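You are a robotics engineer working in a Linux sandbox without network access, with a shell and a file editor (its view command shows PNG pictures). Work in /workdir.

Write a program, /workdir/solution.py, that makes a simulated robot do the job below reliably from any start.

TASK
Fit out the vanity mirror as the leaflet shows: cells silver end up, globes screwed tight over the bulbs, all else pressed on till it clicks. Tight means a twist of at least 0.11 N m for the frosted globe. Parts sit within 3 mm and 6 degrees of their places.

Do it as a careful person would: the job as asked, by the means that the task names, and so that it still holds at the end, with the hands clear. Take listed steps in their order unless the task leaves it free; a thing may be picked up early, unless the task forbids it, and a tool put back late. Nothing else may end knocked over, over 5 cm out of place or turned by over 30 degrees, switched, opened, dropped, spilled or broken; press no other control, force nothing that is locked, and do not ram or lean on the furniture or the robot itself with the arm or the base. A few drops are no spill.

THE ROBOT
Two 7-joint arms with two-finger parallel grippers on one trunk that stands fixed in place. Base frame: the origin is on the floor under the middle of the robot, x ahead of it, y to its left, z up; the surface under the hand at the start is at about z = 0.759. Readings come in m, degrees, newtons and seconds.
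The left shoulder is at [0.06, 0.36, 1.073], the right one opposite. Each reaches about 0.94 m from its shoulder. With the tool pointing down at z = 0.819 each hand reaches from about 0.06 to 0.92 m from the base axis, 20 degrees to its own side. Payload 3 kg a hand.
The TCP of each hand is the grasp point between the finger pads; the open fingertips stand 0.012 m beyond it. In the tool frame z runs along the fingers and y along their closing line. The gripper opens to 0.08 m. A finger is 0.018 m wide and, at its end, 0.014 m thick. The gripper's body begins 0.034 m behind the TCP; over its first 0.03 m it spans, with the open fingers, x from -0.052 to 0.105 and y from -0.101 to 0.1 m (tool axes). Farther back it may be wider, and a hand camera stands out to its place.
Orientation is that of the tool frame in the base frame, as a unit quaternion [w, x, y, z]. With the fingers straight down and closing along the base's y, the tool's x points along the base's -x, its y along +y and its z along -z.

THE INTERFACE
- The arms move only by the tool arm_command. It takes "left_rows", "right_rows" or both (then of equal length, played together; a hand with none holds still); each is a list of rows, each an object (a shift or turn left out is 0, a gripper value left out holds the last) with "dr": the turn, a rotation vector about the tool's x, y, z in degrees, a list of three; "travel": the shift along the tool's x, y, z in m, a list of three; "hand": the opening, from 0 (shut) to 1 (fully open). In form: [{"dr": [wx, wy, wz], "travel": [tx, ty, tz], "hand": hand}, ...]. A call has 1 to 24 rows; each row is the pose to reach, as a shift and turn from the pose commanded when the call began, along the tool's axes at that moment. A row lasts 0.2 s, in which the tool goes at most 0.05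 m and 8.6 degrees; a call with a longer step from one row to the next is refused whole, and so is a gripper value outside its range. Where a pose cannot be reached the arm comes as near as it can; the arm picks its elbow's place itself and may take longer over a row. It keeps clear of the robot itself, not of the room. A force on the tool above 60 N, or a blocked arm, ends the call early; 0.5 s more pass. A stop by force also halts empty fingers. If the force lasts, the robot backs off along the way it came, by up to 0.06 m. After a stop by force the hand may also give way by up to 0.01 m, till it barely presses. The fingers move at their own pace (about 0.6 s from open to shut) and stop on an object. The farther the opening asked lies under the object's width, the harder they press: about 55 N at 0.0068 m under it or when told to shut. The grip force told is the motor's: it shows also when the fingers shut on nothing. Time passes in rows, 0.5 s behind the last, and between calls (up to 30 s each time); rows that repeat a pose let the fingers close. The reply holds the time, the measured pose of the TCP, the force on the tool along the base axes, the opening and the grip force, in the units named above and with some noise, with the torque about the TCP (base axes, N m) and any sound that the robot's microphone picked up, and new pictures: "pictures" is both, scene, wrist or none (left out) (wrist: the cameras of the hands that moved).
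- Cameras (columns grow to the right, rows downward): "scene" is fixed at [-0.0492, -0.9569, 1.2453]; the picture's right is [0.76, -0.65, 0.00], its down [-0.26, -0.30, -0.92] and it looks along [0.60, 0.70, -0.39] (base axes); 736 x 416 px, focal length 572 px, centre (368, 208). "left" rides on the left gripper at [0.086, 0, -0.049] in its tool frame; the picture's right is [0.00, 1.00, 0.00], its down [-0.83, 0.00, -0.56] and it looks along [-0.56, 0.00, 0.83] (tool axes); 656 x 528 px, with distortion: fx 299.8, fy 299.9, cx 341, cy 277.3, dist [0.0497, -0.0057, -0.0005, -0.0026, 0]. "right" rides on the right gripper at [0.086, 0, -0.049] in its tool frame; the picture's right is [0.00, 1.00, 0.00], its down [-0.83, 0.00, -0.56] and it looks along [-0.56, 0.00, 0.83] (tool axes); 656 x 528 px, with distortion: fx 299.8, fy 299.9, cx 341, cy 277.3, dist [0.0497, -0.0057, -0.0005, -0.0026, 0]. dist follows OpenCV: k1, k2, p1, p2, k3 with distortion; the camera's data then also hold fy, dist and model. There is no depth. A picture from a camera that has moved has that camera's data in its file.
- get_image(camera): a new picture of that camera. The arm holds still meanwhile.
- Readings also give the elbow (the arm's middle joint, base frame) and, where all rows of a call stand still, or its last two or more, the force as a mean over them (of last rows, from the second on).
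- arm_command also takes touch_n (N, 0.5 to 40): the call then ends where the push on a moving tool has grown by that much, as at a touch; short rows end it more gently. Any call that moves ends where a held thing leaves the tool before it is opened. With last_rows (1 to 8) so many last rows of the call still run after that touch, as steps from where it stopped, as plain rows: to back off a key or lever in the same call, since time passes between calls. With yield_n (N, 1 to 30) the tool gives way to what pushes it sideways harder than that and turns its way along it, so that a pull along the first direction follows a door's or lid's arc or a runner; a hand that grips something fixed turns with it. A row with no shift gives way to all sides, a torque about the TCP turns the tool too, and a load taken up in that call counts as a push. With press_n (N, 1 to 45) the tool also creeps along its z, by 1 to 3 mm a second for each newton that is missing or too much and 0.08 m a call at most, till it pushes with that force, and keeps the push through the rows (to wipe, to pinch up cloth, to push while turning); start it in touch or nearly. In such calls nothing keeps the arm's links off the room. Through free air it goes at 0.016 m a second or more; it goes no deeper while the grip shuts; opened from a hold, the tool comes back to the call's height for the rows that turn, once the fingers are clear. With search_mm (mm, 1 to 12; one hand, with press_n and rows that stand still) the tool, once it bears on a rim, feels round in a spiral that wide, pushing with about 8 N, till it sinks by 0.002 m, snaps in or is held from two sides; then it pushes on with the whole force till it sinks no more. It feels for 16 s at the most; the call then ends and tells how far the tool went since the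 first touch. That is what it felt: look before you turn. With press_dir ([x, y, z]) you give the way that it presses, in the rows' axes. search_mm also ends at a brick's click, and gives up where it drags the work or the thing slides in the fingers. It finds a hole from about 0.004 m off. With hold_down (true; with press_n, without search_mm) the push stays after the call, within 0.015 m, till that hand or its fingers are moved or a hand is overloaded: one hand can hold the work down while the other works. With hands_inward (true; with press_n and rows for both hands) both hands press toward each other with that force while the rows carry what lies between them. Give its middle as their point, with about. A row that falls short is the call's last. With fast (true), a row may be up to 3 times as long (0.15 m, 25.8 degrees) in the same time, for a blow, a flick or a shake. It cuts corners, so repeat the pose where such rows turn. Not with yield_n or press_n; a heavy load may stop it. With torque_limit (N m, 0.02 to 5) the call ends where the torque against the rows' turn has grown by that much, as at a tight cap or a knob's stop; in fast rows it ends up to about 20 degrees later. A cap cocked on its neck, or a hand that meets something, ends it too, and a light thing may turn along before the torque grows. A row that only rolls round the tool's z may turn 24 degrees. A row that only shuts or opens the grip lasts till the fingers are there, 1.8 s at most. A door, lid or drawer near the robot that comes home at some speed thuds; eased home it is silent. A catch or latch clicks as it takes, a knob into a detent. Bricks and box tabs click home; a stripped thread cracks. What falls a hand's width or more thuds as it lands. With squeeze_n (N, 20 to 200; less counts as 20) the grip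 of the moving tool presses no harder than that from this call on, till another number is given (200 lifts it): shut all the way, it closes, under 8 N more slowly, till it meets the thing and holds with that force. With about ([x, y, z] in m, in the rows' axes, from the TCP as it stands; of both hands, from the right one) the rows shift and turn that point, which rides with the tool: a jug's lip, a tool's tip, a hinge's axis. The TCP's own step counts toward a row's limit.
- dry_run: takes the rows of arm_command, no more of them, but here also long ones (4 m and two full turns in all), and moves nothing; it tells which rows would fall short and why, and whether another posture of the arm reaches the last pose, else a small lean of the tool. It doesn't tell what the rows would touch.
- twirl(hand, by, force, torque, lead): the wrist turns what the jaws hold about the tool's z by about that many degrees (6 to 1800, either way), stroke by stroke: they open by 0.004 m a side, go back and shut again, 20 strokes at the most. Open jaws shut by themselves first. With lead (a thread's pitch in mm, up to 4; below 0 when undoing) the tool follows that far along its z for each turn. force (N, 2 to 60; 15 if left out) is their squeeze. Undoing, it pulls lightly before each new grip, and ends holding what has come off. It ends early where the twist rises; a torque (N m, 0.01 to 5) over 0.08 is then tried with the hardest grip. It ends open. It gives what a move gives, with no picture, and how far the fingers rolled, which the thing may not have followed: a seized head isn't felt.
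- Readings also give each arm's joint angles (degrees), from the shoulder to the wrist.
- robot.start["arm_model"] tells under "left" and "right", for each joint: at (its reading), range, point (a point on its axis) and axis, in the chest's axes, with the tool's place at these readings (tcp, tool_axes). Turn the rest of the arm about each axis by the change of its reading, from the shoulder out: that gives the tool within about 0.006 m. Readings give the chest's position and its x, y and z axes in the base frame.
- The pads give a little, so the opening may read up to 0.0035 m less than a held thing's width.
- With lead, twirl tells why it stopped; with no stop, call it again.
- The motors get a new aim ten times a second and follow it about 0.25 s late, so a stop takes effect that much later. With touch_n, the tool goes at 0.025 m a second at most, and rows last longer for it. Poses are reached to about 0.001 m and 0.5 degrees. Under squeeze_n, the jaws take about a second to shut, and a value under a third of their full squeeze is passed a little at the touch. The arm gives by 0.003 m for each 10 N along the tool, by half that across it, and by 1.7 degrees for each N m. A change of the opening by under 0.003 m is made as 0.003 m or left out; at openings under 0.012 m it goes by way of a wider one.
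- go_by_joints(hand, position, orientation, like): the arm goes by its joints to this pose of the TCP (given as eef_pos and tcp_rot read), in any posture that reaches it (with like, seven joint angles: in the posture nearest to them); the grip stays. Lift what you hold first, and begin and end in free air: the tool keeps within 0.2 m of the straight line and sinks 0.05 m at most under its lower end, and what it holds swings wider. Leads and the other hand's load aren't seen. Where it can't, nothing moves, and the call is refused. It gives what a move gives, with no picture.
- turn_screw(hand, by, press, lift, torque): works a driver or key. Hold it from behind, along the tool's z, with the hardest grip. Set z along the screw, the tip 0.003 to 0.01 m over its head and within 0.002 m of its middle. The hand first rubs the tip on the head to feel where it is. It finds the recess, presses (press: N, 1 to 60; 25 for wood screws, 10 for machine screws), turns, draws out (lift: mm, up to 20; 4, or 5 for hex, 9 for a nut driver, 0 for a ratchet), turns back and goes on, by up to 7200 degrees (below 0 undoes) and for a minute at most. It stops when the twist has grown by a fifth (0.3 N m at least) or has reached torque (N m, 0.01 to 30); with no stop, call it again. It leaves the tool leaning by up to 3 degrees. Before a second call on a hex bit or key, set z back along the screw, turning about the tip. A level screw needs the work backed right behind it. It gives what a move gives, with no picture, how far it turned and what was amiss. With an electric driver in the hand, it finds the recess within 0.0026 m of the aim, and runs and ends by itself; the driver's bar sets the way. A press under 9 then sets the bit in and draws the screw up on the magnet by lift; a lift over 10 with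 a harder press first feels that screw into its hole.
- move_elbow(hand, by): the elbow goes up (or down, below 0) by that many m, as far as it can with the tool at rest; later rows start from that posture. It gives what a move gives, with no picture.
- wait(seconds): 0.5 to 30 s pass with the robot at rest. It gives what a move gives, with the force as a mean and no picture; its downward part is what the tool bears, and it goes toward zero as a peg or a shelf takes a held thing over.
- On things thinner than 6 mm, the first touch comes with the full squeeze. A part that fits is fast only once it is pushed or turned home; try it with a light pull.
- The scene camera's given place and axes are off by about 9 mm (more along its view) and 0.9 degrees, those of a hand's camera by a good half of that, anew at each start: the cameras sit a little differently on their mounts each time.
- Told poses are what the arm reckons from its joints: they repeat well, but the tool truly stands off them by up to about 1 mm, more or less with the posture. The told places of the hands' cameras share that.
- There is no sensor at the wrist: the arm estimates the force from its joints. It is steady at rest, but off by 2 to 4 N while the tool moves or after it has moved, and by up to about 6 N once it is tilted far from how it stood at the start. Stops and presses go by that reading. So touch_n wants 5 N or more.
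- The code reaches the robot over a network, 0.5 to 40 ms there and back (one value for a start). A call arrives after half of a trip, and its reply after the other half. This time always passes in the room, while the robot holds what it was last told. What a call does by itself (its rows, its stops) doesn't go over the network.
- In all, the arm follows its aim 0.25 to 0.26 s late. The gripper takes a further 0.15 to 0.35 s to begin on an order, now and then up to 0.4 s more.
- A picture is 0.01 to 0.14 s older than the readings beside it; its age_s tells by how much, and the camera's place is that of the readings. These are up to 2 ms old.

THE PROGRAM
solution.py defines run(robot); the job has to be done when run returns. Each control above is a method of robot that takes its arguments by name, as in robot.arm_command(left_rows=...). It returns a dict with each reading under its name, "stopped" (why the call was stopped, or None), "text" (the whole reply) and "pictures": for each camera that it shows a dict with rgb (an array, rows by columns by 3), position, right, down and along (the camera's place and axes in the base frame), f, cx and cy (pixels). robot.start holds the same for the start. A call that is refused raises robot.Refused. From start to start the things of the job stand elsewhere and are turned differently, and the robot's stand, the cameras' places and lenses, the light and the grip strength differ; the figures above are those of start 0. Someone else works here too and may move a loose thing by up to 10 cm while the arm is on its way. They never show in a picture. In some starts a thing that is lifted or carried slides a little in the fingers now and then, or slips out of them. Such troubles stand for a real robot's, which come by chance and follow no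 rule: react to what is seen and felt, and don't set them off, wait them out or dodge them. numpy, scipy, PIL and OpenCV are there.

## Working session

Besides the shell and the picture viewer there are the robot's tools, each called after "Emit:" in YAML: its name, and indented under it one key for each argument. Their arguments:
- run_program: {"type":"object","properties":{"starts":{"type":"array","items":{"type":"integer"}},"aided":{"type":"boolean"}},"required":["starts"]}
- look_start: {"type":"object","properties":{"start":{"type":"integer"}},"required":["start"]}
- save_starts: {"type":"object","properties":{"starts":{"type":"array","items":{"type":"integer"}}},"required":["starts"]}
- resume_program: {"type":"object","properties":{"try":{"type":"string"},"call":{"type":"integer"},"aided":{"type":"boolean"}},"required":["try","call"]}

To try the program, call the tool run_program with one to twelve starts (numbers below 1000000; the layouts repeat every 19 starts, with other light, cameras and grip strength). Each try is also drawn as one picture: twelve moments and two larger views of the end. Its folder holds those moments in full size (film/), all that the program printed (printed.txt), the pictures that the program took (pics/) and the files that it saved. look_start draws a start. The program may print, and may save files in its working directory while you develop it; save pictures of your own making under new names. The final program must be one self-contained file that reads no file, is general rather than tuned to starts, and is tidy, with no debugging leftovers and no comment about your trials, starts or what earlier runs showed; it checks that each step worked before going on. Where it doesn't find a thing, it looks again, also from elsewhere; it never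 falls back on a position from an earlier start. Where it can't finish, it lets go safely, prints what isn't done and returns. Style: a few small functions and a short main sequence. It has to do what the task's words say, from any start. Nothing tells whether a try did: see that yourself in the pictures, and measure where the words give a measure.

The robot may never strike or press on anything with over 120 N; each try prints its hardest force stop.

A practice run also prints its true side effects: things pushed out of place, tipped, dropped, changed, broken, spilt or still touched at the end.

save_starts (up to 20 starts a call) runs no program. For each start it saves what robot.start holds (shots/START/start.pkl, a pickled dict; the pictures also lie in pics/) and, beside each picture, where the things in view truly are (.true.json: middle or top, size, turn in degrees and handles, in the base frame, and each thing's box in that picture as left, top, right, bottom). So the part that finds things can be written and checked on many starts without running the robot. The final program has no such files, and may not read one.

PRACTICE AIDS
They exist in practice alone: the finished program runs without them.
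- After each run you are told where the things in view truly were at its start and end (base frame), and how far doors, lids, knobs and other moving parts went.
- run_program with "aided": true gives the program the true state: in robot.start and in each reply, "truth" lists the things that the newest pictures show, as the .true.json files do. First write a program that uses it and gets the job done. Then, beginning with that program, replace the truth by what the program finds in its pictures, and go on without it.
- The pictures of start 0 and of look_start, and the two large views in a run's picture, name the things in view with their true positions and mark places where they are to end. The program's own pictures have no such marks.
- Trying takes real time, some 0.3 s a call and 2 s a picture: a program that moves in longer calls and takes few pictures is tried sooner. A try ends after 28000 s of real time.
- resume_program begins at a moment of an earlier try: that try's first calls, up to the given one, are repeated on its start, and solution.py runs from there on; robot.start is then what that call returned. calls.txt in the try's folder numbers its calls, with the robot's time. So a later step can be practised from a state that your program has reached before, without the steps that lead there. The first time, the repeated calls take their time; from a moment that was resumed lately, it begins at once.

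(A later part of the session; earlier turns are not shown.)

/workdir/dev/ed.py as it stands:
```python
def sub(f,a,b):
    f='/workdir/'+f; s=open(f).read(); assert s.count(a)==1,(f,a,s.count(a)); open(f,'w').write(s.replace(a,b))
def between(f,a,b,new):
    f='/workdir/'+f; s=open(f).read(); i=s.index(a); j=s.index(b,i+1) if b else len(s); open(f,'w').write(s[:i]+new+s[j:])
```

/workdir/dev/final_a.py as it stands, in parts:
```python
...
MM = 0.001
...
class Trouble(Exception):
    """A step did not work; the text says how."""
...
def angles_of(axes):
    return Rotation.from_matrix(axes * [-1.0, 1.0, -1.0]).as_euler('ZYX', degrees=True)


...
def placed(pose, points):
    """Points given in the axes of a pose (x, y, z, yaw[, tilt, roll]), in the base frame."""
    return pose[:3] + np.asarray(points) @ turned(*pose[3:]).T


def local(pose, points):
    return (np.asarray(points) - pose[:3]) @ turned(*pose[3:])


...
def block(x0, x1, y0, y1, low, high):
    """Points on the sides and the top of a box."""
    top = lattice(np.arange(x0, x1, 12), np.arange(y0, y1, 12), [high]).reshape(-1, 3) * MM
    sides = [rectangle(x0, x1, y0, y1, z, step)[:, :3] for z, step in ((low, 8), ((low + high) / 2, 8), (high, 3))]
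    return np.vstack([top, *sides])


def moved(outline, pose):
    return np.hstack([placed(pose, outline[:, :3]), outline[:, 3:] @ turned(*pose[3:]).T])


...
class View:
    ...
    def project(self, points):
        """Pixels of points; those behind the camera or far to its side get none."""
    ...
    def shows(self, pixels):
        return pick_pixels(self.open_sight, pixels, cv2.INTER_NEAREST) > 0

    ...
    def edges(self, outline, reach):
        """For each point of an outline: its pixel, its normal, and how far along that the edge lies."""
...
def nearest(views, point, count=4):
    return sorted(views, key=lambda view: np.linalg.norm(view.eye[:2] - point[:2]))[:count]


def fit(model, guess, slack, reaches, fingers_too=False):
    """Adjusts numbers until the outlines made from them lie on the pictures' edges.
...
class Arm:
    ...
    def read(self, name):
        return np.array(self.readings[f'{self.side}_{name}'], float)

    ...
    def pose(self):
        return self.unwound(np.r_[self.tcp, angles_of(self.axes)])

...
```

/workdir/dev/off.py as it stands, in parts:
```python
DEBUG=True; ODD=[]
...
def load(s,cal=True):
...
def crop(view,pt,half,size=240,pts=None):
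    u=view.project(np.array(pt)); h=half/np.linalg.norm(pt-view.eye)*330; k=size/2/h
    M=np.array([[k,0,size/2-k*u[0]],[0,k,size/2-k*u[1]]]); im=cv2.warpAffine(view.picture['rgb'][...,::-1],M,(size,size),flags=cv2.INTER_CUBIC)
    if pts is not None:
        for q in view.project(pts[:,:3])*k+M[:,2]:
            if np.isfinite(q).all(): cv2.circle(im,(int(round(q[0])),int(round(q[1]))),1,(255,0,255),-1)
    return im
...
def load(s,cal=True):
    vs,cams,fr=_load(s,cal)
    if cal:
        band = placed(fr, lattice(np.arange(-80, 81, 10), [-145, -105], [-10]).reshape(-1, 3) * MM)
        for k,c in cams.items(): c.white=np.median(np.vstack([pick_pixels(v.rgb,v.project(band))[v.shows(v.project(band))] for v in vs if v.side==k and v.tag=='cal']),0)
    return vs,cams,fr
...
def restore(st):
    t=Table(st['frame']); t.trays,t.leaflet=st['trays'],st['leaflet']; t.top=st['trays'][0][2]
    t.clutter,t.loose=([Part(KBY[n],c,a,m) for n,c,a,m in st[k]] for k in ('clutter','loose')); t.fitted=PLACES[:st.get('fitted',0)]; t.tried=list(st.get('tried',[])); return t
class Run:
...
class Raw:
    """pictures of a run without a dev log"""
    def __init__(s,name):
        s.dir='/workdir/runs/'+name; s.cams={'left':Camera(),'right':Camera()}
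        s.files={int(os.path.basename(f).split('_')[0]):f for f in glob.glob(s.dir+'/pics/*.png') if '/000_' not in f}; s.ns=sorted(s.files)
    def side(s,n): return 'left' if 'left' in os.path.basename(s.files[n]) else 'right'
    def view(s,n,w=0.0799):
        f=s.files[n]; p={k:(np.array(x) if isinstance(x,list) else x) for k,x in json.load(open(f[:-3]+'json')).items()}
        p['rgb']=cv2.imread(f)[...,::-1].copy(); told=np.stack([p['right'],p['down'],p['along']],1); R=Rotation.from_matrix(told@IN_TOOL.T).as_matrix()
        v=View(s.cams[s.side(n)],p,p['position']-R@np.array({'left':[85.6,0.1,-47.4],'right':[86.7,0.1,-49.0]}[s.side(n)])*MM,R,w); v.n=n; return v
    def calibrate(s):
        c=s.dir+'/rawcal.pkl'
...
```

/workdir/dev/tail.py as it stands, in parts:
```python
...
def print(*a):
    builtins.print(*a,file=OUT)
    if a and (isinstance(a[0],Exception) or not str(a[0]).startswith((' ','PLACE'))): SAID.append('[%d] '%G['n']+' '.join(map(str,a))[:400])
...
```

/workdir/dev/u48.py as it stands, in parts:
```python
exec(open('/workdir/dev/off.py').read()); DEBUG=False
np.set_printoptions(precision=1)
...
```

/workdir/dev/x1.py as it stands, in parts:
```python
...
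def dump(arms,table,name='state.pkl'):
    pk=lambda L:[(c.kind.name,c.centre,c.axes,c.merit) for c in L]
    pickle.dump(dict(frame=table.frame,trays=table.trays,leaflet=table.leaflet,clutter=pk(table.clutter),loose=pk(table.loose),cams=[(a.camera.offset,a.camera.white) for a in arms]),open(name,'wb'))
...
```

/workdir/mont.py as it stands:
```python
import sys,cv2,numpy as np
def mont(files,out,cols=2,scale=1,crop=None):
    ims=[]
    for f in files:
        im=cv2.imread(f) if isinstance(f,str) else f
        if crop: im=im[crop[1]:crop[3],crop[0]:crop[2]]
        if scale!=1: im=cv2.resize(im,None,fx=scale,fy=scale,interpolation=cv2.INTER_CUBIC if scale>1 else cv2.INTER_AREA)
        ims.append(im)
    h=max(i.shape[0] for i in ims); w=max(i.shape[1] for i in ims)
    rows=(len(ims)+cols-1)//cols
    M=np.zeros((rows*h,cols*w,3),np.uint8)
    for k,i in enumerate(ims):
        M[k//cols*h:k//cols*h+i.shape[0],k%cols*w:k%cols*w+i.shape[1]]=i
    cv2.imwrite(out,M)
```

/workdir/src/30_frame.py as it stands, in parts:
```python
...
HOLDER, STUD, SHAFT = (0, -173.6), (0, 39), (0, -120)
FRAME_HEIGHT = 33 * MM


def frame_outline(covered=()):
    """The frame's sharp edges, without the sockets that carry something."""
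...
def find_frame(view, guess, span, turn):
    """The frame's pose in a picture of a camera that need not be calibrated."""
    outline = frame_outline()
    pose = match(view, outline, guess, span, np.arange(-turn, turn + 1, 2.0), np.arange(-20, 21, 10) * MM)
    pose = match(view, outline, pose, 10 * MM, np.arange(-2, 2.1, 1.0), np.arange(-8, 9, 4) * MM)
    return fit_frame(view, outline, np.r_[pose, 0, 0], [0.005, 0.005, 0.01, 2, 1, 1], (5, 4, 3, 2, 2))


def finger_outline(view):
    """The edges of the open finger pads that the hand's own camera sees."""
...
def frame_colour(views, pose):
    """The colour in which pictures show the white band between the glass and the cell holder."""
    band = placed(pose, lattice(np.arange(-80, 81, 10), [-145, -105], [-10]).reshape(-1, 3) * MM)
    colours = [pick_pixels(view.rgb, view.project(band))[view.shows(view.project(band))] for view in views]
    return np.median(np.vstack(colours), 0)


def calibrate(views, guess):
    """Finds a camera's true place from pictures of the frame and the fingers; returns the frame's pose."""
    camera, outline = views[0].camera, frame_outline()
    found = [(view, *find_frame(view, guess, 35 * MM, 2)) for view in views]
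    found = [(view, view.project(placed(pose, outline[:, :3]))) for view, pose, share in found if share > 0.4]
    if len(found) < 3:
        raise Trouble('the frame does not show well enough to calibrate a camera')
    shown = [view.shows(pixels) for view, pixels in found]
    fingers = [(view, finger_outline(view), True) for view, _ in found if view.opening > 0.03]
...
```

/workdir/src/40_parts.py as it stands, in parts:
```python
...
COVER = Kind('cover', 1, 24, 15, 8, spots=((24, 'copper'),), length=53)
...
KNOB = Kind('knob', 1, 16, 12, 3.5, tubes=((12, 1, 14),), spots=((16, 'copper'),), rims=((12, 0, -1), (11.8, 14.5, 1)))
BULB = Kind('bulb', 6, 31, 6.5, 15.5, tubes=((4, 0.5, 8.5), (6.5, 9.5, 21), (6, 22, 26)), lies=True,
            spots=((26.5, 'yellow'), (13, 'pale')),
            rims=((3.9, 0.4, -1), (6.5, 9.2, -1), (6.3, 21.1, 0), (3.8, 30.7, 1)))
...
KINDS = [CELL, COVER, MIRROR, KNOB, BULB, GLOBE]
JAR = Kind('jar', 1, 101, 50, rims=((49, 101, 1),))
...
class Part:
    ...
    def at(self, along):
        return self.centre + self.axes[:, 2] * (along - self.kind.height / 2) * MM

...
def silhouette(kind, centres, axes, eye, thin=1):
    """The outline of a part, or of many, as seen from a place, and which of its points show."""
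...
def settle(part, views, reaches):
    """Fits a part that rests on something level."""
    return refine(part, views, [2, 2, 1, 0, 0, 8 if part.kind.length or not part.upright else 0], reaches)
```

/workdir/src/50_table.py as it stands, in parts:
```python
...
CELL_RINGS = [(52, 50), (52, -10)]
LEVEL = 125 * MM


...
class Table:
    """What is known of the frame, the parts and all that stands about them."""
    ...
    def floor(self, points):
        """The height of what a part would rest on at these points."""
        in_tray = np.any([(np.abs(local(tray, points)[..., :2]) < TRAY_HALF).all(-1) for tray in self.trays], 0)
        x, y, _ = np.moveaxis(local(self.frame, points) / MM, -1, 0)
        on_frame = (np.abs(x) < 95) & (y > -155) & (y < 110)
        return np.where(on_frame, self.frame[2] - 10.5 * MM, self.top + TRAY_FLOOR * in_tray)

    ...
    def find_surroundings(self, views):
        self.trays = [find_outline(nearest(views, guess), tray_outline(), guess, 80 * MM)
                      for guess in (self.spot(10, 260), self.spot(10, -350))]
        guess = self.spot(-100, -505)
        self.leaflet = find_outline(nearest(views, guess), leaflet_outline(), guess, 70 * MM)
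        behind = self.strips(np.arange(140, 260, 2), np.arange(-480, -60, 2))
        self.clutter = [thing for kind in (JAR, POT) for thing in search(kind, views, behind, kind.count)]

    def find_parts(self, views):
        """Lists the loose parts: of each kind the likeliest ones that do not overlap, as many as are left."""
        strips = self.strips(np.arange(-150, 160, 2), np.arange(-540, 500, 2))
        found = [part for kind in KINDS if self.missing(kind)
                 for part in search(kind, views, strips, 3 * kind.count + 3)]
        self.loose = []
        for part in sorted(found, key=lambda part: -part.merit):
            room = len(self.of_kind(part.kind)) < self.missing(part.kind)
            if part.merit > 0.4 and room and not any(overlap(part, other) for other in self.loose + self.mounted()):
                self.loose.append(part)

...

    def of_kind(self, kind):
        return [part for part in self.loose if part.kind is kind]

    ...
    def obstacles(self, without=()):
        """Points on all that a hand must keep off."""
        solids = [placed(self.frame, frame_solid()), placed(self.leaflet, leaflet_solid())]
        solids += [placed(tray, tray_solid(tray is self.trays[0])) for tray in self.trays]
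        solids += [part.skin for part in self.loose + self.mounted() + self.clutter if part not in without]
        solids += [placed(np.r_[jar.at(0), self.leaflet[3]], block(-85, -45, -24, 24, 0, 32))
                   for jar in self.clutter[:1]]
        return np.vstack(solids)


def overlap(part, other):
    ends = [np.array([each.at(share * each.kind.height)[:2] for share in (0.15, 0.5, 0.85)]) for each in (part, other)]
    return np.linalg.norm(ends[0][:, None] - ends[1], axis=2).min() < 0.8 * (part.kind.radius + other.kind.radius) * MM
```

```bash
cd /workdir && cat > /tmp/e.py <<'E'
exec(open('/workdir/dev/ed.py').read())
between('src/30_frame.py','def calibrate(views, guess):',None,'''def calibrate_roughly(views, guess):
    """The frame's pose and the camera's offset that suit all pictures best; also what each picture shows of it."""
    camera, points = views[0].camera, frame_outline()[:, :3]
    found = [(view, *find_frame(view, guess, 35 * MM, 2)) for view in views]
    found = {view: view.project(placed(pose, points)) for view, pose, share in found if share > 0.4}
    if len(found) < 3:
        raise Trouble('the frame does not show well enough to calibrate a camera')
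    shown = {view: view.shows(pixels) for view, pixels in found.items()}

    def misses(numbers):
        camera.offset = numbers[4:]
        return np.concatenate([(view.project(placed(numbers[:4], points)) - pixels)[shown[view]].ravel()
                               for view, pixels in found.items()])

    return least_squares(misses, np.r_[guess, np.zeros(6)], x_scale=CALIBRATION_SLACK, loss='soft_l1').x, shown


def calibrate(views, guess):
    """Finds a camera's true place from pictures of the frame and the fingers; returns the frame's pose."""
    camera, outline = views[0].camera, frame_outline()
    rough, shown = calibrate_roughly(views, guess)
    fingers = [(view, finger_outline(view), True) for view in shown]

    def model(numbers):
        camera.offset = numbers[4:10]
        return fingers + [(view, moved(outline, numbers[:4] + [*arm_error, 0]), shown[view])
                          for view, arm_error in zip(shown, numbers[10:].reshape(-1, 3))]

    errors = np.ones(3 * len(shown))
    start, slack = np.r_[rough, 0 * errors], np.r_[CALIBRATION_SLACK, 0.25 * MM * errors]
    fits = [fit(model, start, slack, (*wide, 10, 7, 7, 5, 4, 3, 2, 2), True) for wide in ((10,), (20, 14))]
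    numbers, share = max(fits, key=lambda result: result[1])
    camera.offset = numbers[4:10]
    if share < 0.55 or np.mean([np.abs(view.edges(lines, 3)[2]) < 1.5 for view, lines, _ in fingers]) < 0.6:
        raise Trouble('the pictures of the frame and the fingers do not agree')
    camera.white = frame_colour(shown, numbers[:4])
    if DEBUG: print('  calibration share %.2f' % share, len(shown), np.mean([np.abs(view.edges(lines, 3)[2]) < 1.5 for view, lines, _ in fingers]))
    return numbers[:4]


''')
sub('src/30_frame.py','FRAME_HEIGHT = 33 * MM\n','FRAME_HEIGHT = 33 * MM\nCALIBRATION_SLACK = np.r_[0.01, 0.01, 0.01, 1.0, [0.006] * 3, [0.01] * 3]\n')
sub('dev/off.py',"v.n=n; return v\n    def calibrate","v.n=n\n        if s.q: l=list(s.q.looks.values())[s.ns.index(n)]; v.tcp,v.axes,v.opening=l['p'],l['R'],l['w']\n        return v\n    def calibrate")
sub('dev/off.py',"s.ns=sorted(s.files)\n","s.ns=sorted(s.files)\n        s.q=Run(name) if os.path.exists(s.dir+'/log.pkl') else None\n")
E
tail -c 200 src/30_frame.py | cat -A | tail -4; python /tmp/e.py; rm -f runs/*/rawcal.pkl; cat > dev/u49.py <<'E'
exec(open('/workdir/dev/off.py').read()); DEBUG=False
np.set_printoptions(precision=1)
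_search=search; FOUND=[]
def search(*a):
    f=_search(*a); FOUND.extend(f); return f
for name in sys.argv[1:]:
    r=Raw(name); t=Table(r.calibrate()); vs=[r.view(n) for n in r.survey]; t.find_surroundings(vs); FOUND.clear(); t.find_parts(vs)
    pickle.dump(dict(frame=t.frame,trays=t.trays,leaflet=t.leaflet,clutter=[(c.kind.name,c.centre,c.axes,c.merit) for c in t.clutter],loose=[(c.kind.name,c.centre,c.axes,c.merit) for c in t.loose]),open(r.dir+'/survey.pkl','wb'))
    out=[]
    for k in KINDS:
        acc=t.of_kind(k); rej=[p for p in FOUND if p.kind is k and not any(overlap(p,o) for o in t.loose)]; w=max(rej,key=lambda p:p.merit,default=None)
        out.append('%s%s %.2f/%.2f%s'%(k.name[:2],'' if len(acc)==k.count else '!!',min([p.merit for p in acc],default=0),w.merit if w else 0,str((local(t.frame,w.centre)[:2]*1e3).round().astype(int).tolist()).replace(' ','') if w and w.merit>0.38 else ''))
    print(name.replace('_start',' '),' '.join(out).replace('0.','.'),'leaf-tray yaw %.1f'%(t.leaflet[3]-t.trays[1][3]),flush=True)
E
python dev/u49.py $(cd runs; ls -d 040_*/pics 041_*/pics 022_start4[0134]/pics | cut -d/ -f1) > /tmp/a.txt 2>&1 & cd /workdir; python dev/u49.py $(cd runs; ls -d 034_*/pics 035_*/pics  027_*/pics| cut -d/ -f1) > /tmp/b.txt 2>&1; wait; cat /tmp/a.txt /tmp/b.txt
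```

```text
    camera.white = frame_colour([view for view, _ in found], numbers[:4])$
    return numbers[:4]$
$
$
022 40 ce .59/.32 co .74/.40[143,-137] ma .56/.26 kn .75/.38 bu .47/.36 gl .74/.32 leaf-tray yaw 0.3
022 41 ce .65/.26 co .77/.40[154,-142] ma .70/.00 kn .65/.41[151,-160] bu .71/.39[85,-61] gl .85/.39[159,300] leaf-tray yaw -0.1
022 43 ce .55/.00 co .70/.40[-55,-176] ma .58/.00 kn .61/.39[138,-149] bu .61/.46[95,248] gl .77/.37 leaf-tray yaw 0.4
022 44 ce .60/.26 co .82/.41[-54,-176] ma .78/.00 kn .71/.30 bu .54/.46[-88,208] gl .85/.41[147,293] leaf-tray yaw 3.3
040 64 ce .75/.00 co .77/.43[144,-107] ma .57/.33 kn .66/.28 bu .59/.00 gl .89/.45[143,278] leaf-tray yaw 0.0
040 65 ce .51/.32 co .69/.43[141,-126] ma .59/.35 kn .77/.50[143,-138] bu .49/.42[71,72] gl .63/.39[141,-131] leaf-tray yaw 2.0
040 66 ce .63/.00 co .69/.43[134,-130] ma .61/.00 kn .74/.44[138,-130] bu .54/.43[89,251] gl .79/.44[144,266] leaf-tray yaw 0.5
040 67 ce .63/.34 co .76/.43[137,-143] ma .67/.40[155,191] kn .80/.47[139,-141] bu .75/.43[-91,257] gl .83/.42[129,257] leaf-tray yaw 0.9
040 68 ce .62/.00 co .73/.49[131,-136] ma .69/.28 kn .54/.48[134,-135] bu .74/.37 gl .88/.40[129,-133] leaf-tray yaw -4.1
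040 69 ce .53/.00 co .70/.39[148,-111] ma .62/.00 kn .73/.42[148,-122] bu .68/.34 gl .82/.32 leaf-tray yaw 0.7
040 70 ce .57/.00 co .73/.39[-55,-176] ma .69/.00 kn .47/.46[148,-144] bu .64/.42[85,-62] gl .89/.36 leaf-tray yaw 0.1
040 71 ce .61/.00 co .78/.42[-55,-172] ma .69/.24 kn .72/.50[139,-139] bu .57/.45[-56,352] gl .83/.43[134,-136] leaf-tray yaw -3.0
040 72 ce .58/.00 co .88/.38 ma .60/.28 kn .55/.45[134,-140] bu .68/.38 gl .86/.43[142,286] leaf-tray yaw 4.7
041 68 ce .60/.32 co .77/.44[-55,-174] ma .69/.29 kn .66/.41[136,-134] bu .72/.34 gl .88/.41[130,-133] leaf-tray yaw -4.2
041 70 ce .61/.00 co .75/.36 ma .68/.34 kn .47/.42[-50,-278] bu .64/.42[85,-62] gl .86/.35 leaf-tray yaw 0.2
027 41 ce .68/.25 co .72/.50[155,-143] ma .70/.00 kn .67/.39[151,-160] bu .69/.43[84,-59] gl .79/.36 leaf-tray yaw -0.1
027 45 ce .70/.00 co .82/.43[-36,-204] ma .74/.31 kn .80/.46[149,-115] bu .75/.29 gl .92/.43[143,277] leaf-tray yaw -0.1
027 49 ce .54/.00 co .70/.42[132,-136] ma .67/.21 kn .63/.47[135,-135] bu .71/.36 gl .83/.40[-72,-209] leaf-tray yaw -4.1
027 50 ce .61/.00 co .79/.42[150,-122] ma .67/.00 kn .70/.44[153,-107] bu .68/.40[64,73] gl .88/.39[146,-116] leaf-tray yaw 0.7
027 51 ce .53/.28 co .69/.42[150,-142] ma .67/.00 kn .53/.47[146,-142] bu .63/.47[-81,-356] gl .76/.36 leaf-tray yaw 0.1
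027 52 ce .57/.00 co .82/.49[136,-143] ma .61/.32 kn .65/.47[139,-141] bu .73/.44[-56,352] gl .84/.42[136,448] leaf-tray yaw -3.1
027 53 ce .60/.00 co .82/.46[132,-137] ma .67/.33 kn .56/.47[129,-138] bu .71/.36 gl .86/.41[-69,129] leaf-tray yaw 4.9
027 54 ce .64/.37 co .84/.40[79,61] ma .65/.40[159,204] kn .81/.45[148,-132] bu .67/.37 gl .89/.48[137,267] leaf-tray yaw 3.7
034 55 ce .59/.34 co .83/.38[152,-145] ma .62/.00 kn .69/.31 bu .62/.00 gl .73/.38 leaf-tray yaw 0.4
034 56 ce .56/.00 co .75/.40[138,-125] ma .64/.29 kn .65/.46[141,-140] bu .56/.39[87,-16] gl .76/.32 leaf-tray yaw -0.1
034 57 ce .70/.34 co .84/.39[132,-137] ma .55/.27 kn .77/.40[135,-117] bu .69/.40[-27,398] gl .85/.41[141,300] leaf-tray yaw 0.8
034 58 ce .59/.00 co .76/.50[127,-152] ma .67/.32 kn .73/.46[129,-156] bu .56/.38 gl .81/.43[141,270] leaf-tray yaw 1.2
034 59 ce .65/.31 co .74/.42[143,-133] ma .72/.29 kn .88/.39[144,-148] bu .70/.46[135,-151] gl .87/.37 leaf-tray yaw 0.3
034 60 ce .59/.28 co .78/.34 ma .66/.00 kn .61/.40[157,-154] bu .64/.00 gl .75/.39[155,-152] leaf-tray yaw 0.1
034 61 ce .79/.45[52,260] co .81/.48[-55,-176] ma .69/.41[156,215] kn .71/.00 bu .76/.37 gl .77/.42[116,472] leaf-tray yaw -0.0
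034 62 ce .62/.00 co .77/.42[136,-139] ma .70/.00 kn .65/.44[140,-154] bu .54/.35 gl .85/.43[41,-180] leaf-tray yaw 0.5
035 56 ce .62/.00 co .88/.40[138,-138] ma .59/.31 kn .68/.46[141,-142] bu .74/.42[88,93] gl .88/.37 leaf-tray yaw -0.1
035 58 ce .47/.00 co .74/.45[127,-135] ma .67/.36 kn .68/.52[130,-154] bu .56/.41[139,-523] gl .80/.44[141,245] leaf-tray yaw 1.1
```

```bash
cd /workdir && cat > /tmp/e.py <<'E'
exec(open('/workdir/dev/ed.py').read())
f='src/50_table.py'
sub(f,"LEVEL = 125 * MM\n","JAR_CONTROLS = (-85, -45, -24, 24)\nLEVEL = 125 * MM\n")
sub(f,"""        solids += [placed(np.r_[jar.at(0), self.leaflet[3]], block(-85, -45, -24, 24, 0, 32))
                   for jar in self.clutter[:1]]
""","""        solids += [placed(pose, block(*JAR_CONTROLS, 0, 32)) for pose in self.jar_poses()]
""")
sub(f,"""                 for part in search(kind, views, strips, 3 * kind.count + 3)]
""","""                 for part in search(kind, views, strips, 3 * kind.count + 5) if not self.on_controls(part.centre)]
""")
sub(f,"""    def of_kind(self, kind):
""",'''    def jar_poses(self):
        return [np.r_[thing.at(0), self.leaflet[3]] for thing in self.clutter if thing.kind is JAR]

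    def on_controls(self, point):
        """Whether a point lies on the control block of the brush washer's jar, which is coloured like some parts."""
        x0, x1, y0, y1 = JAR_CONTROLS
        return any(x0 < x < x1 and y0 < y < y1 for x, y, _ in (local(pose, point) / MM for pose in self.jar_poses()))

    def of_kind(self, kind):
''')
sub('dev/u49.py',"if p.kind is k and not any","if p.kind is k and not t.on_controls(p.centre) and not any")
sub('dev/u49.py',",'leaf-tray yaw %.1f'%(t.leaflet[3]-t.trays[1][3])","")
sub('dev/u49.py',"for k in KINDS:","for k in (COVER,KNOB,BULB):")
E
python /tmp/e.py; python dev/u49.py $(cd runs; ls -d 040_*/pics 041_*/pics 022_start4[0134]/pics | cut -d/ -f1) > /tmp/a.txt 2>&1 & cd /workdir; python dev/u49.py $(cd runs; ls -d 034_*/pics 035_*/pics  027_*/pics| cut -d/ -f1) > /tmp/b.txt 2>&1; wait; cat /tmp/a.txt /tmp/b.txt
```

```text
022 40 co .74/.35 kn .75/.00 bu .47/.36
022 41 co .77/.38[-55,-176] kn .65/.24 bu .71/.49[93,-14]
022 43 co .70/.40[-55,-176] kn .61/.00 bu .61/.46[95,248]
022 44 co .82/.41[-54,-176] kn .71/.40[-81,-161] bu .54/.46[-88,208]
040 64 co .77/.41[-54,-175] kn .66/.40[-82,-158] bu .59/.37
040 65 co .69/.39[-52,-176] kn .77/.34 bu .49/.42[71,72]
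040 66 co .69/.42[-52,-204] kn .74/.28 bu .54/.43[89,251]
040 67 co .76/.34 kn .80/.00 bu .75/.43[-91,257]
040 68 co .73/.43[-53,-206] kn .54/.44[-132,-512] bu .74/.37
040 69 co .70/.44[-33,-204] kn .73/.31 bu .68/.34
040 70 co .73/.40[-32,-202] kn .47/.00 bu .64/.42[85,-62]
040 71 co .78/.42[-55,-172] kn .72/.39[-84,-159] bu .57/.51[-47,200]
040 72 co .88/.38 kn .55/.35 bu .68/.38
041 68 co .77/.44[-55,-174] kn .66/.32 bu .72/.34
041 70 co .75/.44[-30,-203] kn .42/.00 bu .64/.42[85,-62]
027 41 co .72/.36 kn .67/.26 bu .69/.43[84,-59]
027 45 co .82/.43[-36,-204] kn .80/.30 bu .75/.29
027 49 co .70/.38 kn .63/.32 bu .71/.36
027 50 co .79/.41[-70,-43] kn .70/.00 bu .68/.40[64,73]
027 51 co .69/.41[-30,-200] kn .53/.36 bu .63/.47[-81,-356]
027 52 co .82/.36 kn .65/.38[-82,-160] bu .73/.48[-46,202]
027 53 co .82/.38[-54,-176] kn .56/.34 bu .71/.36
027 54 co .84/.40[79,61] kn .81/.23 bu .67/.37
034 55 co .83/.33 kn .69/.28 bu .62/.30
034 56 co .75/.36 kn .65/.20 bu .56/.39[87,-55]
034 57 co .84/.37 kn .77/.32 bu .69/.40[-27,398]
034 58 co .76/.43[80,26] kn .73/.24 bu .56/.38
034 59 co .74/.43[-83,-467] kn .88/.26 bu .70/.40[91,204]
034 60 co .78/.37 kn .61/.31 bu .64/.00
034 61 co .81/.49[-42,-198] kn .71/.40[-83,-161] bu .76/.37
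034 62 co .77/.41[-53,-174] kn .65/.29 bu .54/.42[86,-81]
035 56 co .88/.37 kn .68/.27 bu .74/.42[88,93]
035 58 co .74/.41[-54,-177] kn .68/.27 bu .56/.41[139,-523]
```

```bash
cd /workdir && cat > dev/u50.py <<'E'
exec(open('/workdir/dev/off.py').read()); DEBUG=False
rows=[]
for name,k in (('041_start70',KNOB),('040_start72',KNOB),('040_start68',KNOB),('040_start65',BULB),('022_start40',BULB)):
    r=Raw(name); r.calibrate(); t=restore(pickle.load(open(r.dir+'/survey.pkl','rb'))); vs=[r.view(n) for n in r.survey]
    p=min(t.of_kind(k),key=lambda p:p.merit); ims=[]
    print(name,local(t.frame,p.centre)/MM,(p.centre[2]-t.floor(p.centre))/MM,p.merit,[round(settle(p,nearest(vs,p.centre),rs).merit,2) for rs in ((4,3,2,2),(7,5,4,3,2,2))])
    for v in nearest(vs,p.centre):
        o,s=silhouette(p.kind,p.centre,p.axes,v.eye); ims+=[crop(v,p.centre,0.028,170),crop(v,p.centre,0.028,170,o[s])]
    rows.append(np.hstack(ims))
cv2.imwrite('/workdir/v/d70.png',np.vstack(rows))
E
python dev/u50.py
```

```text
041_start70 [ -50.02 -278.    -20.23] 7.771309475000265 0.42441860465116277 [np.float64(0.42), np.float64(0.43)]
040_start72 [ -40.36 -273.05  -20.48] 7.524042400975928 0.5497076023391813 [np.float64(0.57), np.float64(0.58)]
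040_start68 [  39.95 -282.47  -20.29] 7.711906376672739 0.5435897435897435 [np.float64(0.55), np.float64(0.55)]
040_start65 [ 92.46 409.78 -27.83] 5.1658523601786355 0.4928571428571429 [np.float64(0.67), np.float64(0.69)]
022_start40 [ -51.69 -335.36  -12.03] 15.968258209255293 0.46715328467153283 [np.float64(0.44), np.float64(0.47)]
```

View /workdir/v/d70.png

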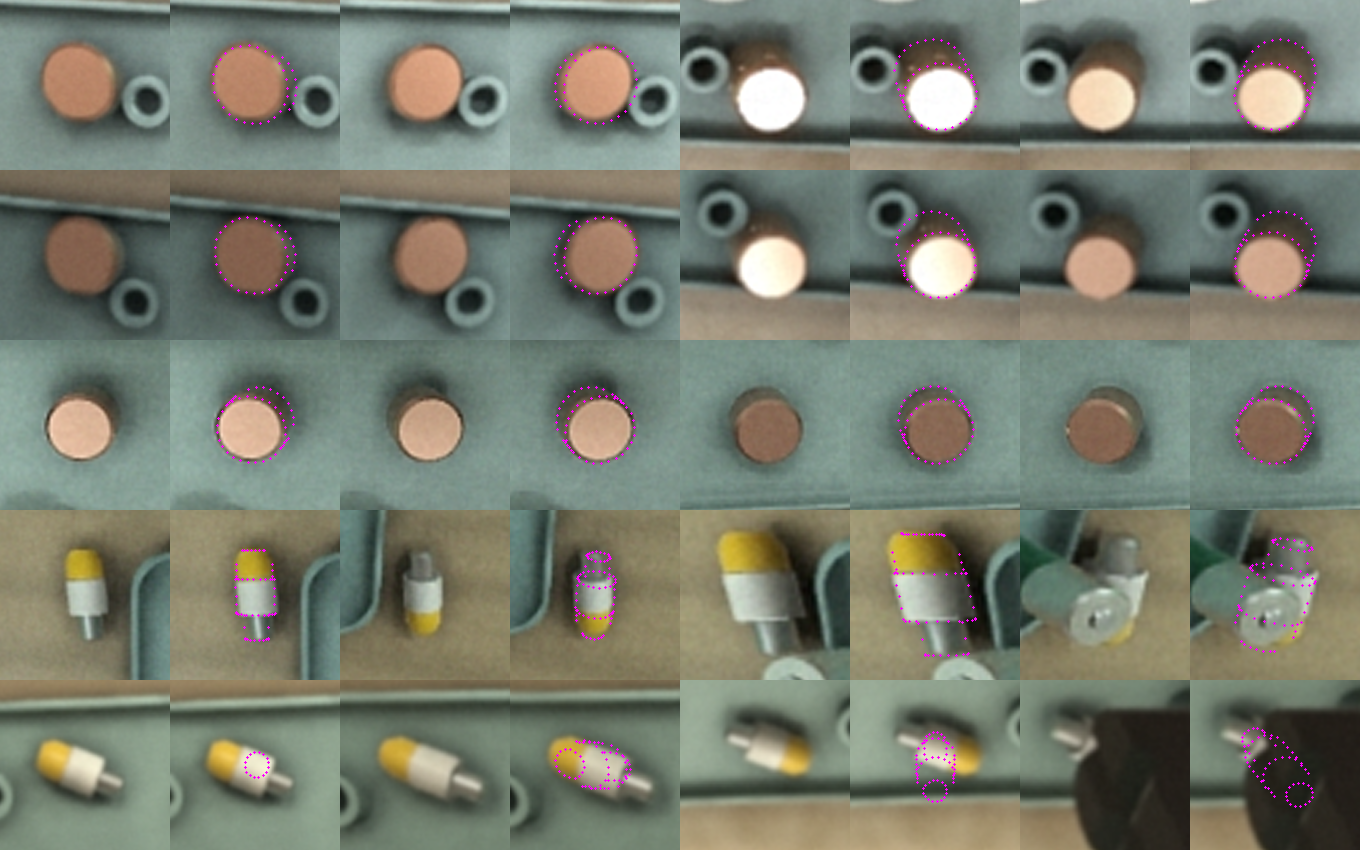

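```bash
cd /workdir && cat > dev/u51.py <<'E'
exec(open('/workdir/dev/off.py').read()); DEBUG=False
r=Raw(sys.argv[1]); fr=r.calibrate(); lo,hi=map(int,sys.argv[2:4]); out=[]
for n in r.ns:
    if lo<=n<=hi:
        v=r.view(n); p=local(fr,v.tcp)/MM; a=angles_of(v.axes)
        if p[2]<60: out.append('%d%s(%.0f,%.0f,%.0f|%.0f,%.0f)'%(n,r.side(n)[0],*p,*a[:2]))
print(' '.join(out))
E
python dev/u51.py 040_start68 280 1050
```

```text
297l(69,78,59|-80,0) 309l(100,-304,25|-5,0) 335r(35,-318,30|70,0) 367l(69,-2,59|-100,0) 383l(85,235,31|-42,15) 409r(30,-305,31|80,-0) 439l(68,-78,59|-80,-0) 451l(-24,131,26|-88,0) 494l(-25,139,27|-95,-0) 517r(35,-312,30|160,-0) 548l(-68,77,60|-60,-0) 563l(47,375,34|15,-15) 588r(28,-308,31|0,0) 619l(-69,-1,59|-50,0) 638l(-77,-246,42|-19,-0) 680l(-65,-249,41|-19,-5) 722l(-61,-253,41|-18,-10) 764l(-39,-249,42|-24,0) 805l(-55,-243,41|-23,-10) 847l(-58,-245,42|-18,-5) 889r(-56,-246,41|6,-0) 930l(-44,-243,42|-16,-10) 972l(-32,-246,41|-6,-5) 1014l(-19,-245,41|-17,0)
```

```bash
cd /workdir && cat > dev/u52.py <<'E'
exec(open('/workdir/dev/off.py').read()); DEBUG=False
r=Raw('040_start68'); fr=r.calibrate(); pt=placed(fr,np.array([-50,-250,-22])*MM); ims=[]
for n in r.ns:
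    if (n==50 or 630<n<1130) and r.side(n)=='right':
        v=r.view(n); p=local(fr,v.tcp)/MM; a=angles_of(v.axes)
        if p[2]>100 and abs(a[0])<40 and p[1]>-280 and a[1]>5:
            im=crop(v,pt,0.06,300); cv2.putText(im,str(n),(5,20),0,0.7,(0,0,255),2); ims.append(im)
ims+=[0*ims[0]]*(-len(ims)%4)
cv2.imwrite('/workdir/v/d68.png',np.vstack([np.hstack(ims[i:i+4]) for i in range(0,len(ims),4)]))
E
python dev/u52.py; python dev/u51.py 040_start68 1000 1200
```

```text
1014l(-19,-245,41|-17,0) 1084l(-1,-258,35|-106,15) 1106r(70,-355,31|-50,0) 1139l(-69,-79,59|-30,0) 1157l(37,-284,41|-80,-0) 1167l(68,77,59|-40,-0)
```

View /workdir/v/d68.png

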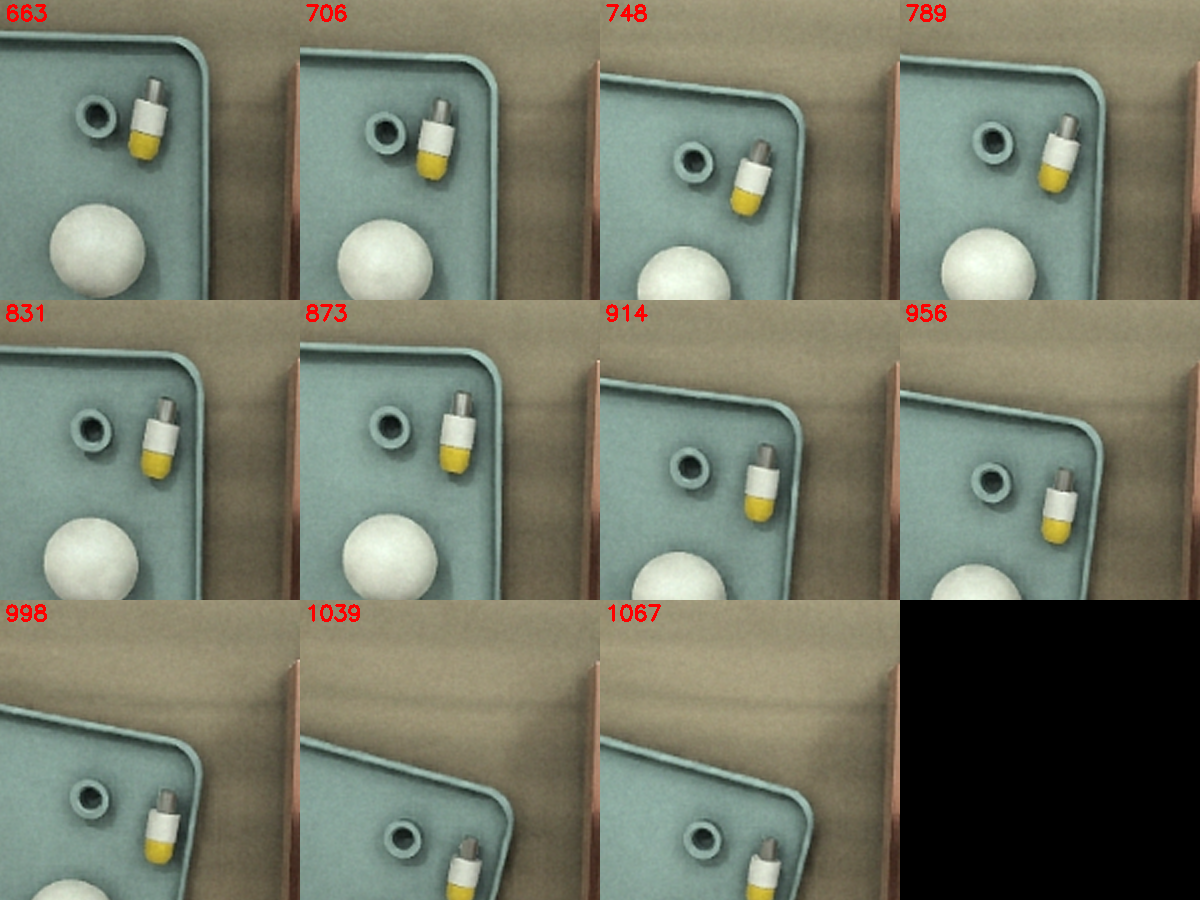

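```bash
cd /workdir && for f in runs/0{19,2?,3?}_*/log.txt; do grep -A2 -E "^ move .*(drag|worth -)" $f | grep -vE "^--|mark" | awk -v f=$(echo $f | cut -d/ -f2) '/^ move/{printf "\n%s %s",f,$0} /pick/{i=index($0,"grasp"); printf " %s", substr($0,i)}'; done | sed 's/  */ /g' | cut -c1-170; echo; grep -H "  drag" runs/*/log.txt | cut -c6-100
```

```text
019_start41 move left bulb lying [-43.6 390.9 -21.7] worth -0.4 ready False
019_start41 move left bulb lying [-50.1 248.1 -22.2] worth -1.0 ready False
021_start41 move right bulb lying [ 123. -485.4 -27.1] worth -4.8 drag grasp [59.1 30. 0. 0. 7. 2.7] lift 11.9
021_start41 move right bulb lying [ 138.9 -504.4 -27.1] worth -4.0 carry grasp [ 9.5 30. 0. 31.8 4. -4. ] lift 3.9
021_start41 move right bulb lying [ 132.5 -503.8 -27.3] worth -3.5 carry grasp [68.8 30. 0. 12.9 7. -3.5] lift 5.7
022_start41 move left bulb lying [-49.5 176.6 -21.7] worth -0.2 carry grasp [ 0.5 0. 0. 32.5 12. -0.2] lift 6.3
022_start41 move right bulb lying [ 122.5 -484.4 -27.1] worth -6.9 carry grasp [-6.3 30. 0. 32.5 4. -6.9] lift 3.8
022_start41 move right bulb lying [ 115.2 -491.9 -27.9] worth -5.5 drag grasp [48.3 35. 0. 0. 7. 2. ] lift 11.7
022_start41 move right bulb lying [ 124.9 -515.7 -27.5] worth -0.4 carry
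022_start41 move right bulb lying [ 125.5 -515.7 -27.9] worth -0.3 carry
022_start41 move right bulb lying [ 125. -515.4 -27.2] worth -0.4 carry
022_start41 move right bulb lying [ 125.4 -515.8 -27.8] worth -0.5 carry
022_start43 move left bulb lying [ 68.7 361.6 -21.4] worth -1.2 carry grasp [ 0.9 30. 0. 32.5 12. -1.2] lift 6.5
022_start43 move left bulb lying [ -37.2 -258.3 -21.9] worth -2.8 drag grasp [274.4 0. 0. 0. 7. 4.7] lift 12.0
022_start43 move right bulb lying [ -43.1 -272. -21.9] worth -1.7 carry grasp [361.8 -15. 0. 31. 12. -1.7] lift 6.1
022_start44 move right bulb lying [ -32.5 -365.4 -22.4] worth -0.2 carry
022_start44 move left bulb lying [ 10.3 156.7 -22.5] worth -1.0 carry
022_start44 move right bulb lying [ 96.9 -454.7 -21.8] worth -1.9 carry
022_start46 move right bulb lying [ 62.8 -324.1 -22.1] worth -4.3 drag grasp [76.8 10. 0. 0. 7. 3.2] lift 12.0
022_start46 move right bulb lying [ 63.1 -324.7 -22.2] worth -4.2 drag grasp [ 78.7 -10. 0. 0. 7. 3.3] lift 11.9
022_start46 move right bulb lying [ 63.1 -324.6 -22. ] worth -3.4 drag grasp [78.3 -5. 0. 0. 7. 4.1] lift 12.1
022_start47 move left bulb lying [-82.5 372. -23.4] worth -1.5 carry grasp [-22.5 0. 0. 31. 12. -1.3] lift 6.4
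022_start47 move left bulb lying [-80.4 371.3 -23.9] worth -3.0 drag grasp [57.3 0. 0. 0. 7. 4.5] lift 11.9
022_start47 move left bulb lying [-22.4 387.7 -22.9] worth -0.7 carry
022_start47 move left bulb lying [-30.9 380.2 -23.3] worth -0.5 carry grasp [49.5 42. 0. 12.9 4. -0.5] lift 3.7
022_start48 move left bulb lying [-99.3 235.9 -21.7] worth -0.4 carry grasp [17.9 15. 0. 21.2 12. -0.4] lift 4.6
027_start41 move left bulb lying [-49.5 176.4 -21.5] worth -0.2 carry grasp [ 0.6 0. 0. 32.5 12. -0.2] lift 6.3
027_start41 move left bulb lying [-49.7 247.6 -22.4] worth -0.2 carry grasp [17.3 15. 0. 16. 4. -0.2] lift 3.6
027_start41 move right bulb lying [ 121.1 -485.9 -27.4] worth -5.4 carry grasp [-6.2 30. 0. 32.5 12. -5.4] lift 5.3
027_start41 move right bulb lying [ 121.4 -495.5 -28. ] worth -6.4 drag grasp [57.7 35. 0. 0. 7. 1.1] lift 11.5
027_start41 move right bulb lying [ 127.2 -496. -27.9] worth -4.0 carry grasp [-1.7 30. 0. 31.8 12. -4. ] lift 3.7
027_start41 move right bulb lying [ 114.6 -496.9 -27.7] worth -5.4 drag grasp [41.7 35. 0. 0. 7. 2.1] lift 12.0
027_start41 move right bulb lying [ 124.3 -503.2 -28.1] worth -6.2 carry grasp [56.2 42. 0. 16. 12. -6.2] lift 5.8
027_start45 move left bulb lying [ 75.1 249.3 -23. ] worth -1.2 carry grasp [ 1.6 0. 0. 19.6 12. -1.2] lift 1.2
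027_start45 move left bulb lying [-69.9 317.4 -23. ] worth -1.2 carry grasp [31.4 15. 0. 32.5 12. -1.2] lift 6.7
027_start49 move left bulb lying [ -76.3 -249.1 -22.1] worth -3.0 drag grasp [-18.2 0. 0. 0. 7. 4.5] lift 11.6
027_start49 move left globe upright [ -21.8 -265.9 -9.7] worth -1.9 carry grasp [280. 0. 0. 37.8 12. 5.5] lift 11.1
027_start50 move right bulb lying [ 75.3 -227.8 -22.1] worth -1.3 carry grasp [-59.8 30. 0. 16. 4. -1.3] lift 3.5
027_start50 move left bulb lying [113.8 305.9 -27.1] worth -2.7 carry grasp [346.2 0. 0. 31. 2.5 -2.7] lift 4.3
027_start50 move right bulb lying [ 93.5 -446.5 -22.2] worth -3.5 carry grasp [33. 30. 0. 12.9 12. -3.5] lift 5.9
027_start51 move left globe upright [ 8.4 -259.7 -9.2] worth -1.2 carry grasp [280. 0. 0. 37.8 12. 5.5] lift 11.1
027_start54 move left bulb lying [ 66.3 388. -20.9] worth -0.4 carry grasp [356.2 0. 0. 12.9 12. -0.4] lift 6.7
027_start54 move left bulb lying [ -29.3 -394.1 -24.2] worth -4.7 drag grasp [-68.4 0. 0. 0. 7. 4.7] lift 9.8
027_start54 move left bulb lying [ -31.3 -394.8 -21.3] worth -0.1 carry grasp [-65.8 0. 0. 12.9 12. -0.1] lift 6.7
034_start55 move left bulb lying [-28.1 214.7 -21.6] worth -0.0 carry grasp [-30.9 15. 0. 16. 4. -0. ] lift 4.3
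034_start55 move left bulb lying [ -47.9 -238.2 -22.7] worth -0.1 carry grasp [-76.4 0. 0. 31. 12. -0.1] lift 5.7
034_start55 move right bulb lying [ -56.1 -466.8 -22.3] worth -3.8 carry grasp [442.4 42. 0. 31. 12. -3.8] lift 6.2
034_start56 move right bulb lying [ 64.6 -462.2 -22.3] worth -0.5 carry grasp [84.4 30. 0. 31.8 4. -0.5] lift 2.3
034_start58 move left bulb lying [ 99.8 276.8 -27.2] worth -1.1 carry grasp [ 3.4 0. 0. 32.5 4. -1.1] lift 0.9
034_start60 move right bulb lying [-50.2 176.5 -22.2] worth -0.5 carry grasp [75.3 0. 0. 12.9 12. -0.5] lift 5.9
034_start60 move right bulb lying [ 121.6 -484.3 -26.7] worth -6.4 carry grasp [-7.1 30. 0. 32.5 12. -6.4] lift 4.6
034_start60 move right bulb lying [ 117.5 -494.4 -27.7] worth -5.2 drag grasp [41.3 35. 0. 0. 7. 2.3] lift 12.0
034_start60 move right bulb lying [ 125.1 -490.2 -26.7] worth -5.6 drag grasp [54.4 35. 0. 0. 7. 1.9] lift 12.9
034_start60 move right bulb lying [ 126.5 -493. -27.1] worth -7.6 drag grasp [56.3 35. 0. 0. 7. -0.1] lift 12.7
034_start60 move right bulb lying [ 131.9 -495.6 -27.1] worth -9.3 drag grasp [33. 30. 0. 0. 7. -1.8] lift 12.7
034_start60 move right bulb lying [ 133.9 -500.5 -27.3] worth -6.2 carry grasp [15.8 30. 0. 21.2 4. -6.2] lift 4.5
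034_start62 move right bulb lying [ -37.4 -258.1 -21.5] worth -0.4 carry grasp [362.7 -15. 0. 31. 12. -0.4] lift 6.9
034_start62 move left globe upright [-18.9 357.7 -9.1] worth -1.5 carry grasp [340. 0. 0. 37.8 12. 5.5] lift 11.6
034_start62 move left globe upright [-22.9 354.5 -8.7] worth -1.5 carry grasp [340. 0. 0. 37.8 12. 5.5] lift 12.0
034_start62 move left globe upright [-22.9 354.5 -8.6] worth -1.5 carry grasp [340. 0. 0. 37.8 12. 5.5] lift 12.1
034_start62 move left globe upright [-22.9 354.5 -8.8] worth -1.5 carry grasp [340. 0. 0. 37.8 12. 5.5] lift 11.9
034_start62 move left globe upright [-22.9 354.5 -8.6] worth -1.5 carry grasp [340. 0. 0. 37.8 12. 5.5] lift 12.1
034_start62 move left globe upright [-22.9 354.5 -8.6] worth -1.5 carry grasp [340. 0. 0. 37.8 12. 5.5] lift 12.1
034_start62 move left globe upright [-22.9 354.5 -8.5] worth -1.5 carry grasp [340. 0. 0. 37.8 12. 5.5] lift 12.1
034_start62 move left globe upright [-22.9 354.5 -8.6] worth -1.5 carry grasp [340. 0. 0. 37.8 12. 5.5] lift 12.0
034_start62 move left globe upright [-22.9 354.5 -8.9] worth -1.5 carry grasp [340. 0. 0. 37.8 12. 5.5] lift 11.8
034_start62 move left globe upright [-22.9 354.5 -8.8] worth -1.5 carry grasp [340. 0. 0. 37.8 12. 5.5] lift 11.9
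034_start62 move left bulb lying [ 68.4 361.5 -22. ] worth -0.9 carry grasp [12.8 30. 0. 31.8 7. -0.9] lift 2.9
035_start56 move left cell lying [ 57.7 129.2 -24.2] worth -2.1 carry grasp [-91.9 -15. 0. 13.9 4. -0. ] lift 5.9
035_start58 move left cell lying [ 67.8 133.4 -20.8] worth -3.0 carry
035_start58 move left cell lying [ 45.3 116.2 -21.4] worth -3.1 carry grasp [-78.9 15. 0. 13.9 12. -0.3] lift 9.3
035_start58 move left cell lying [ 38.2 128.1 -26.1] worth -4.5 drag grasp [-78.9 0. 0. 0. 7. 4.6] lift 13.6
035_start58 move left cell lying [ 45.1 126.1 -25.3] worth -3.4 drag grasp [280.1 0. 0. 0. 7. 4.6] lift 14.4
035_start58 move left cell lying [ 43.7 119.9 -26.2] worth -8.9 drag grasp [-80.5 30. 0. 0. 7. -0.7] lift 8.6
035_start58 move left cell lying [ 47.7 129.5 -26.6] worth -4.7 carry grasp [-81.2 15. 0. 13.9 12. -2.6] lift -0.8
035_start58 move left cell lying [ 45.8 117. -20.7] worth -1.0 carry grasp [-77.2 15. 0. 13.9 12. 0.8] lift 10.0
035_start58 move left cell lying [ 38.9 128.1 -25.7] worth -5.5 drag grasp [-89.6 0. 0. 0. 7. 4.1] lift 14.0
035_start58 move left cell lying [ 45.2 121.5 -26.7] worth -8.7 drag grasp [-78.6 25. 0. 0. 7. 1.5] lift 13.0
035_start58 move left cell lying [ 54. 127.8 -20.9] worth -2.3 carry grasp [-70. -15. 0. 13.9 12. 0.6] lift 9.9
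035_start58 move left cover upright [ 51.4 174.2 -16.3] worth -12.6 carry grasp [ 9.3 0. 0. 30. 12. 4.7] lift 11.5
035_start58 move left cell lying [ 38.1 129.6 -26.1] worth -5.7 drag grasp [-78. 0. 0. 0. 7. 4.6] lift 14.0
035_start58 move left cell lying [ 51.8 126.9 -26.7] worth -5.2 drag
038_start56 move right globe lying [ 40.5 -277.9 -3.1] worth -2.9 drag grasp [40. 0. 0. 0. 7. 4.6] lift 42.7
038_start56 move right globe lying [ 62.5 -261.7 -9.2] worth -2.8 drag grasp [62.2 0. 0. 0. 7. 4.7] lift 36.6
038_start56 move right globe lying [ 62.6 -261.2 -9.8] worth -2.8 drag grasp [53.2 0. 0. 0. 7. 4.7] lift 36.0
038_start56 move right globe lying [ 62.7 -261.5 -9.8] worth -2.8 drag grasp [46.5 0. 0. 0. 7. 4.7] lift 35.9
038_start56 move right globe lying [ 63.8 -259.3 -9.3] worth -2.8 drag grasp [59.2 0. 0. 0. 7. 4.7] lift 36.5
039_start56 move left globe upright [ 28.3 -252.5 -10. ] worth -0.5 fit

021_start41/log.txt:  drag [ 12.2 -21.8   0. ] -0.22027774218245177 18.633266874061803
022_start41/log.txt:  drag [ 24.7 -54.7  -0. ] -1.7790688984093759 54.92813072815086
022_start43/log.txt:  drag [ -5.3 -14.    0. ] -0.6146771136140048 -1.2699314885151436
022_start46/log.txt:  drag [-49.9 -33.4   0. ] -6.0286758863630325 31.48762146286053
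022_start47/log.txt:  drag [58.6 12.7  0. ] -0.07798598244156807 2.9425932923804226
027_start41/log.txt:  drag [ 9.8 -1.8 -0. ] 3.351168163551309 12.419938828249773
027_start41/log.txt:  drag [ 13.3 -15.   -0. ] -0.2179038545907721 2.957455463016105
027_start49/log.txt:  drag [14.1 -5.  -0. ] 3.3430557060226 3.4649746226163955
034_start60/log.txt:  drag [10.   0.4  0. ] -0.7429053256908231 5.792458343907958
034_start60/log.txt:  drag [ 0.2 -5.  -0. ] 4.526440565547592 3.8816342658629264
034_start60/log.txt:  drag [ 7.4 -6.8 -0. ] 6.021529216101259 8.037382013281329
034_start60/log.txt:  drag [ 4.2 -9.1 -0. ] 6.287171523046874 7.4678748589356125
```

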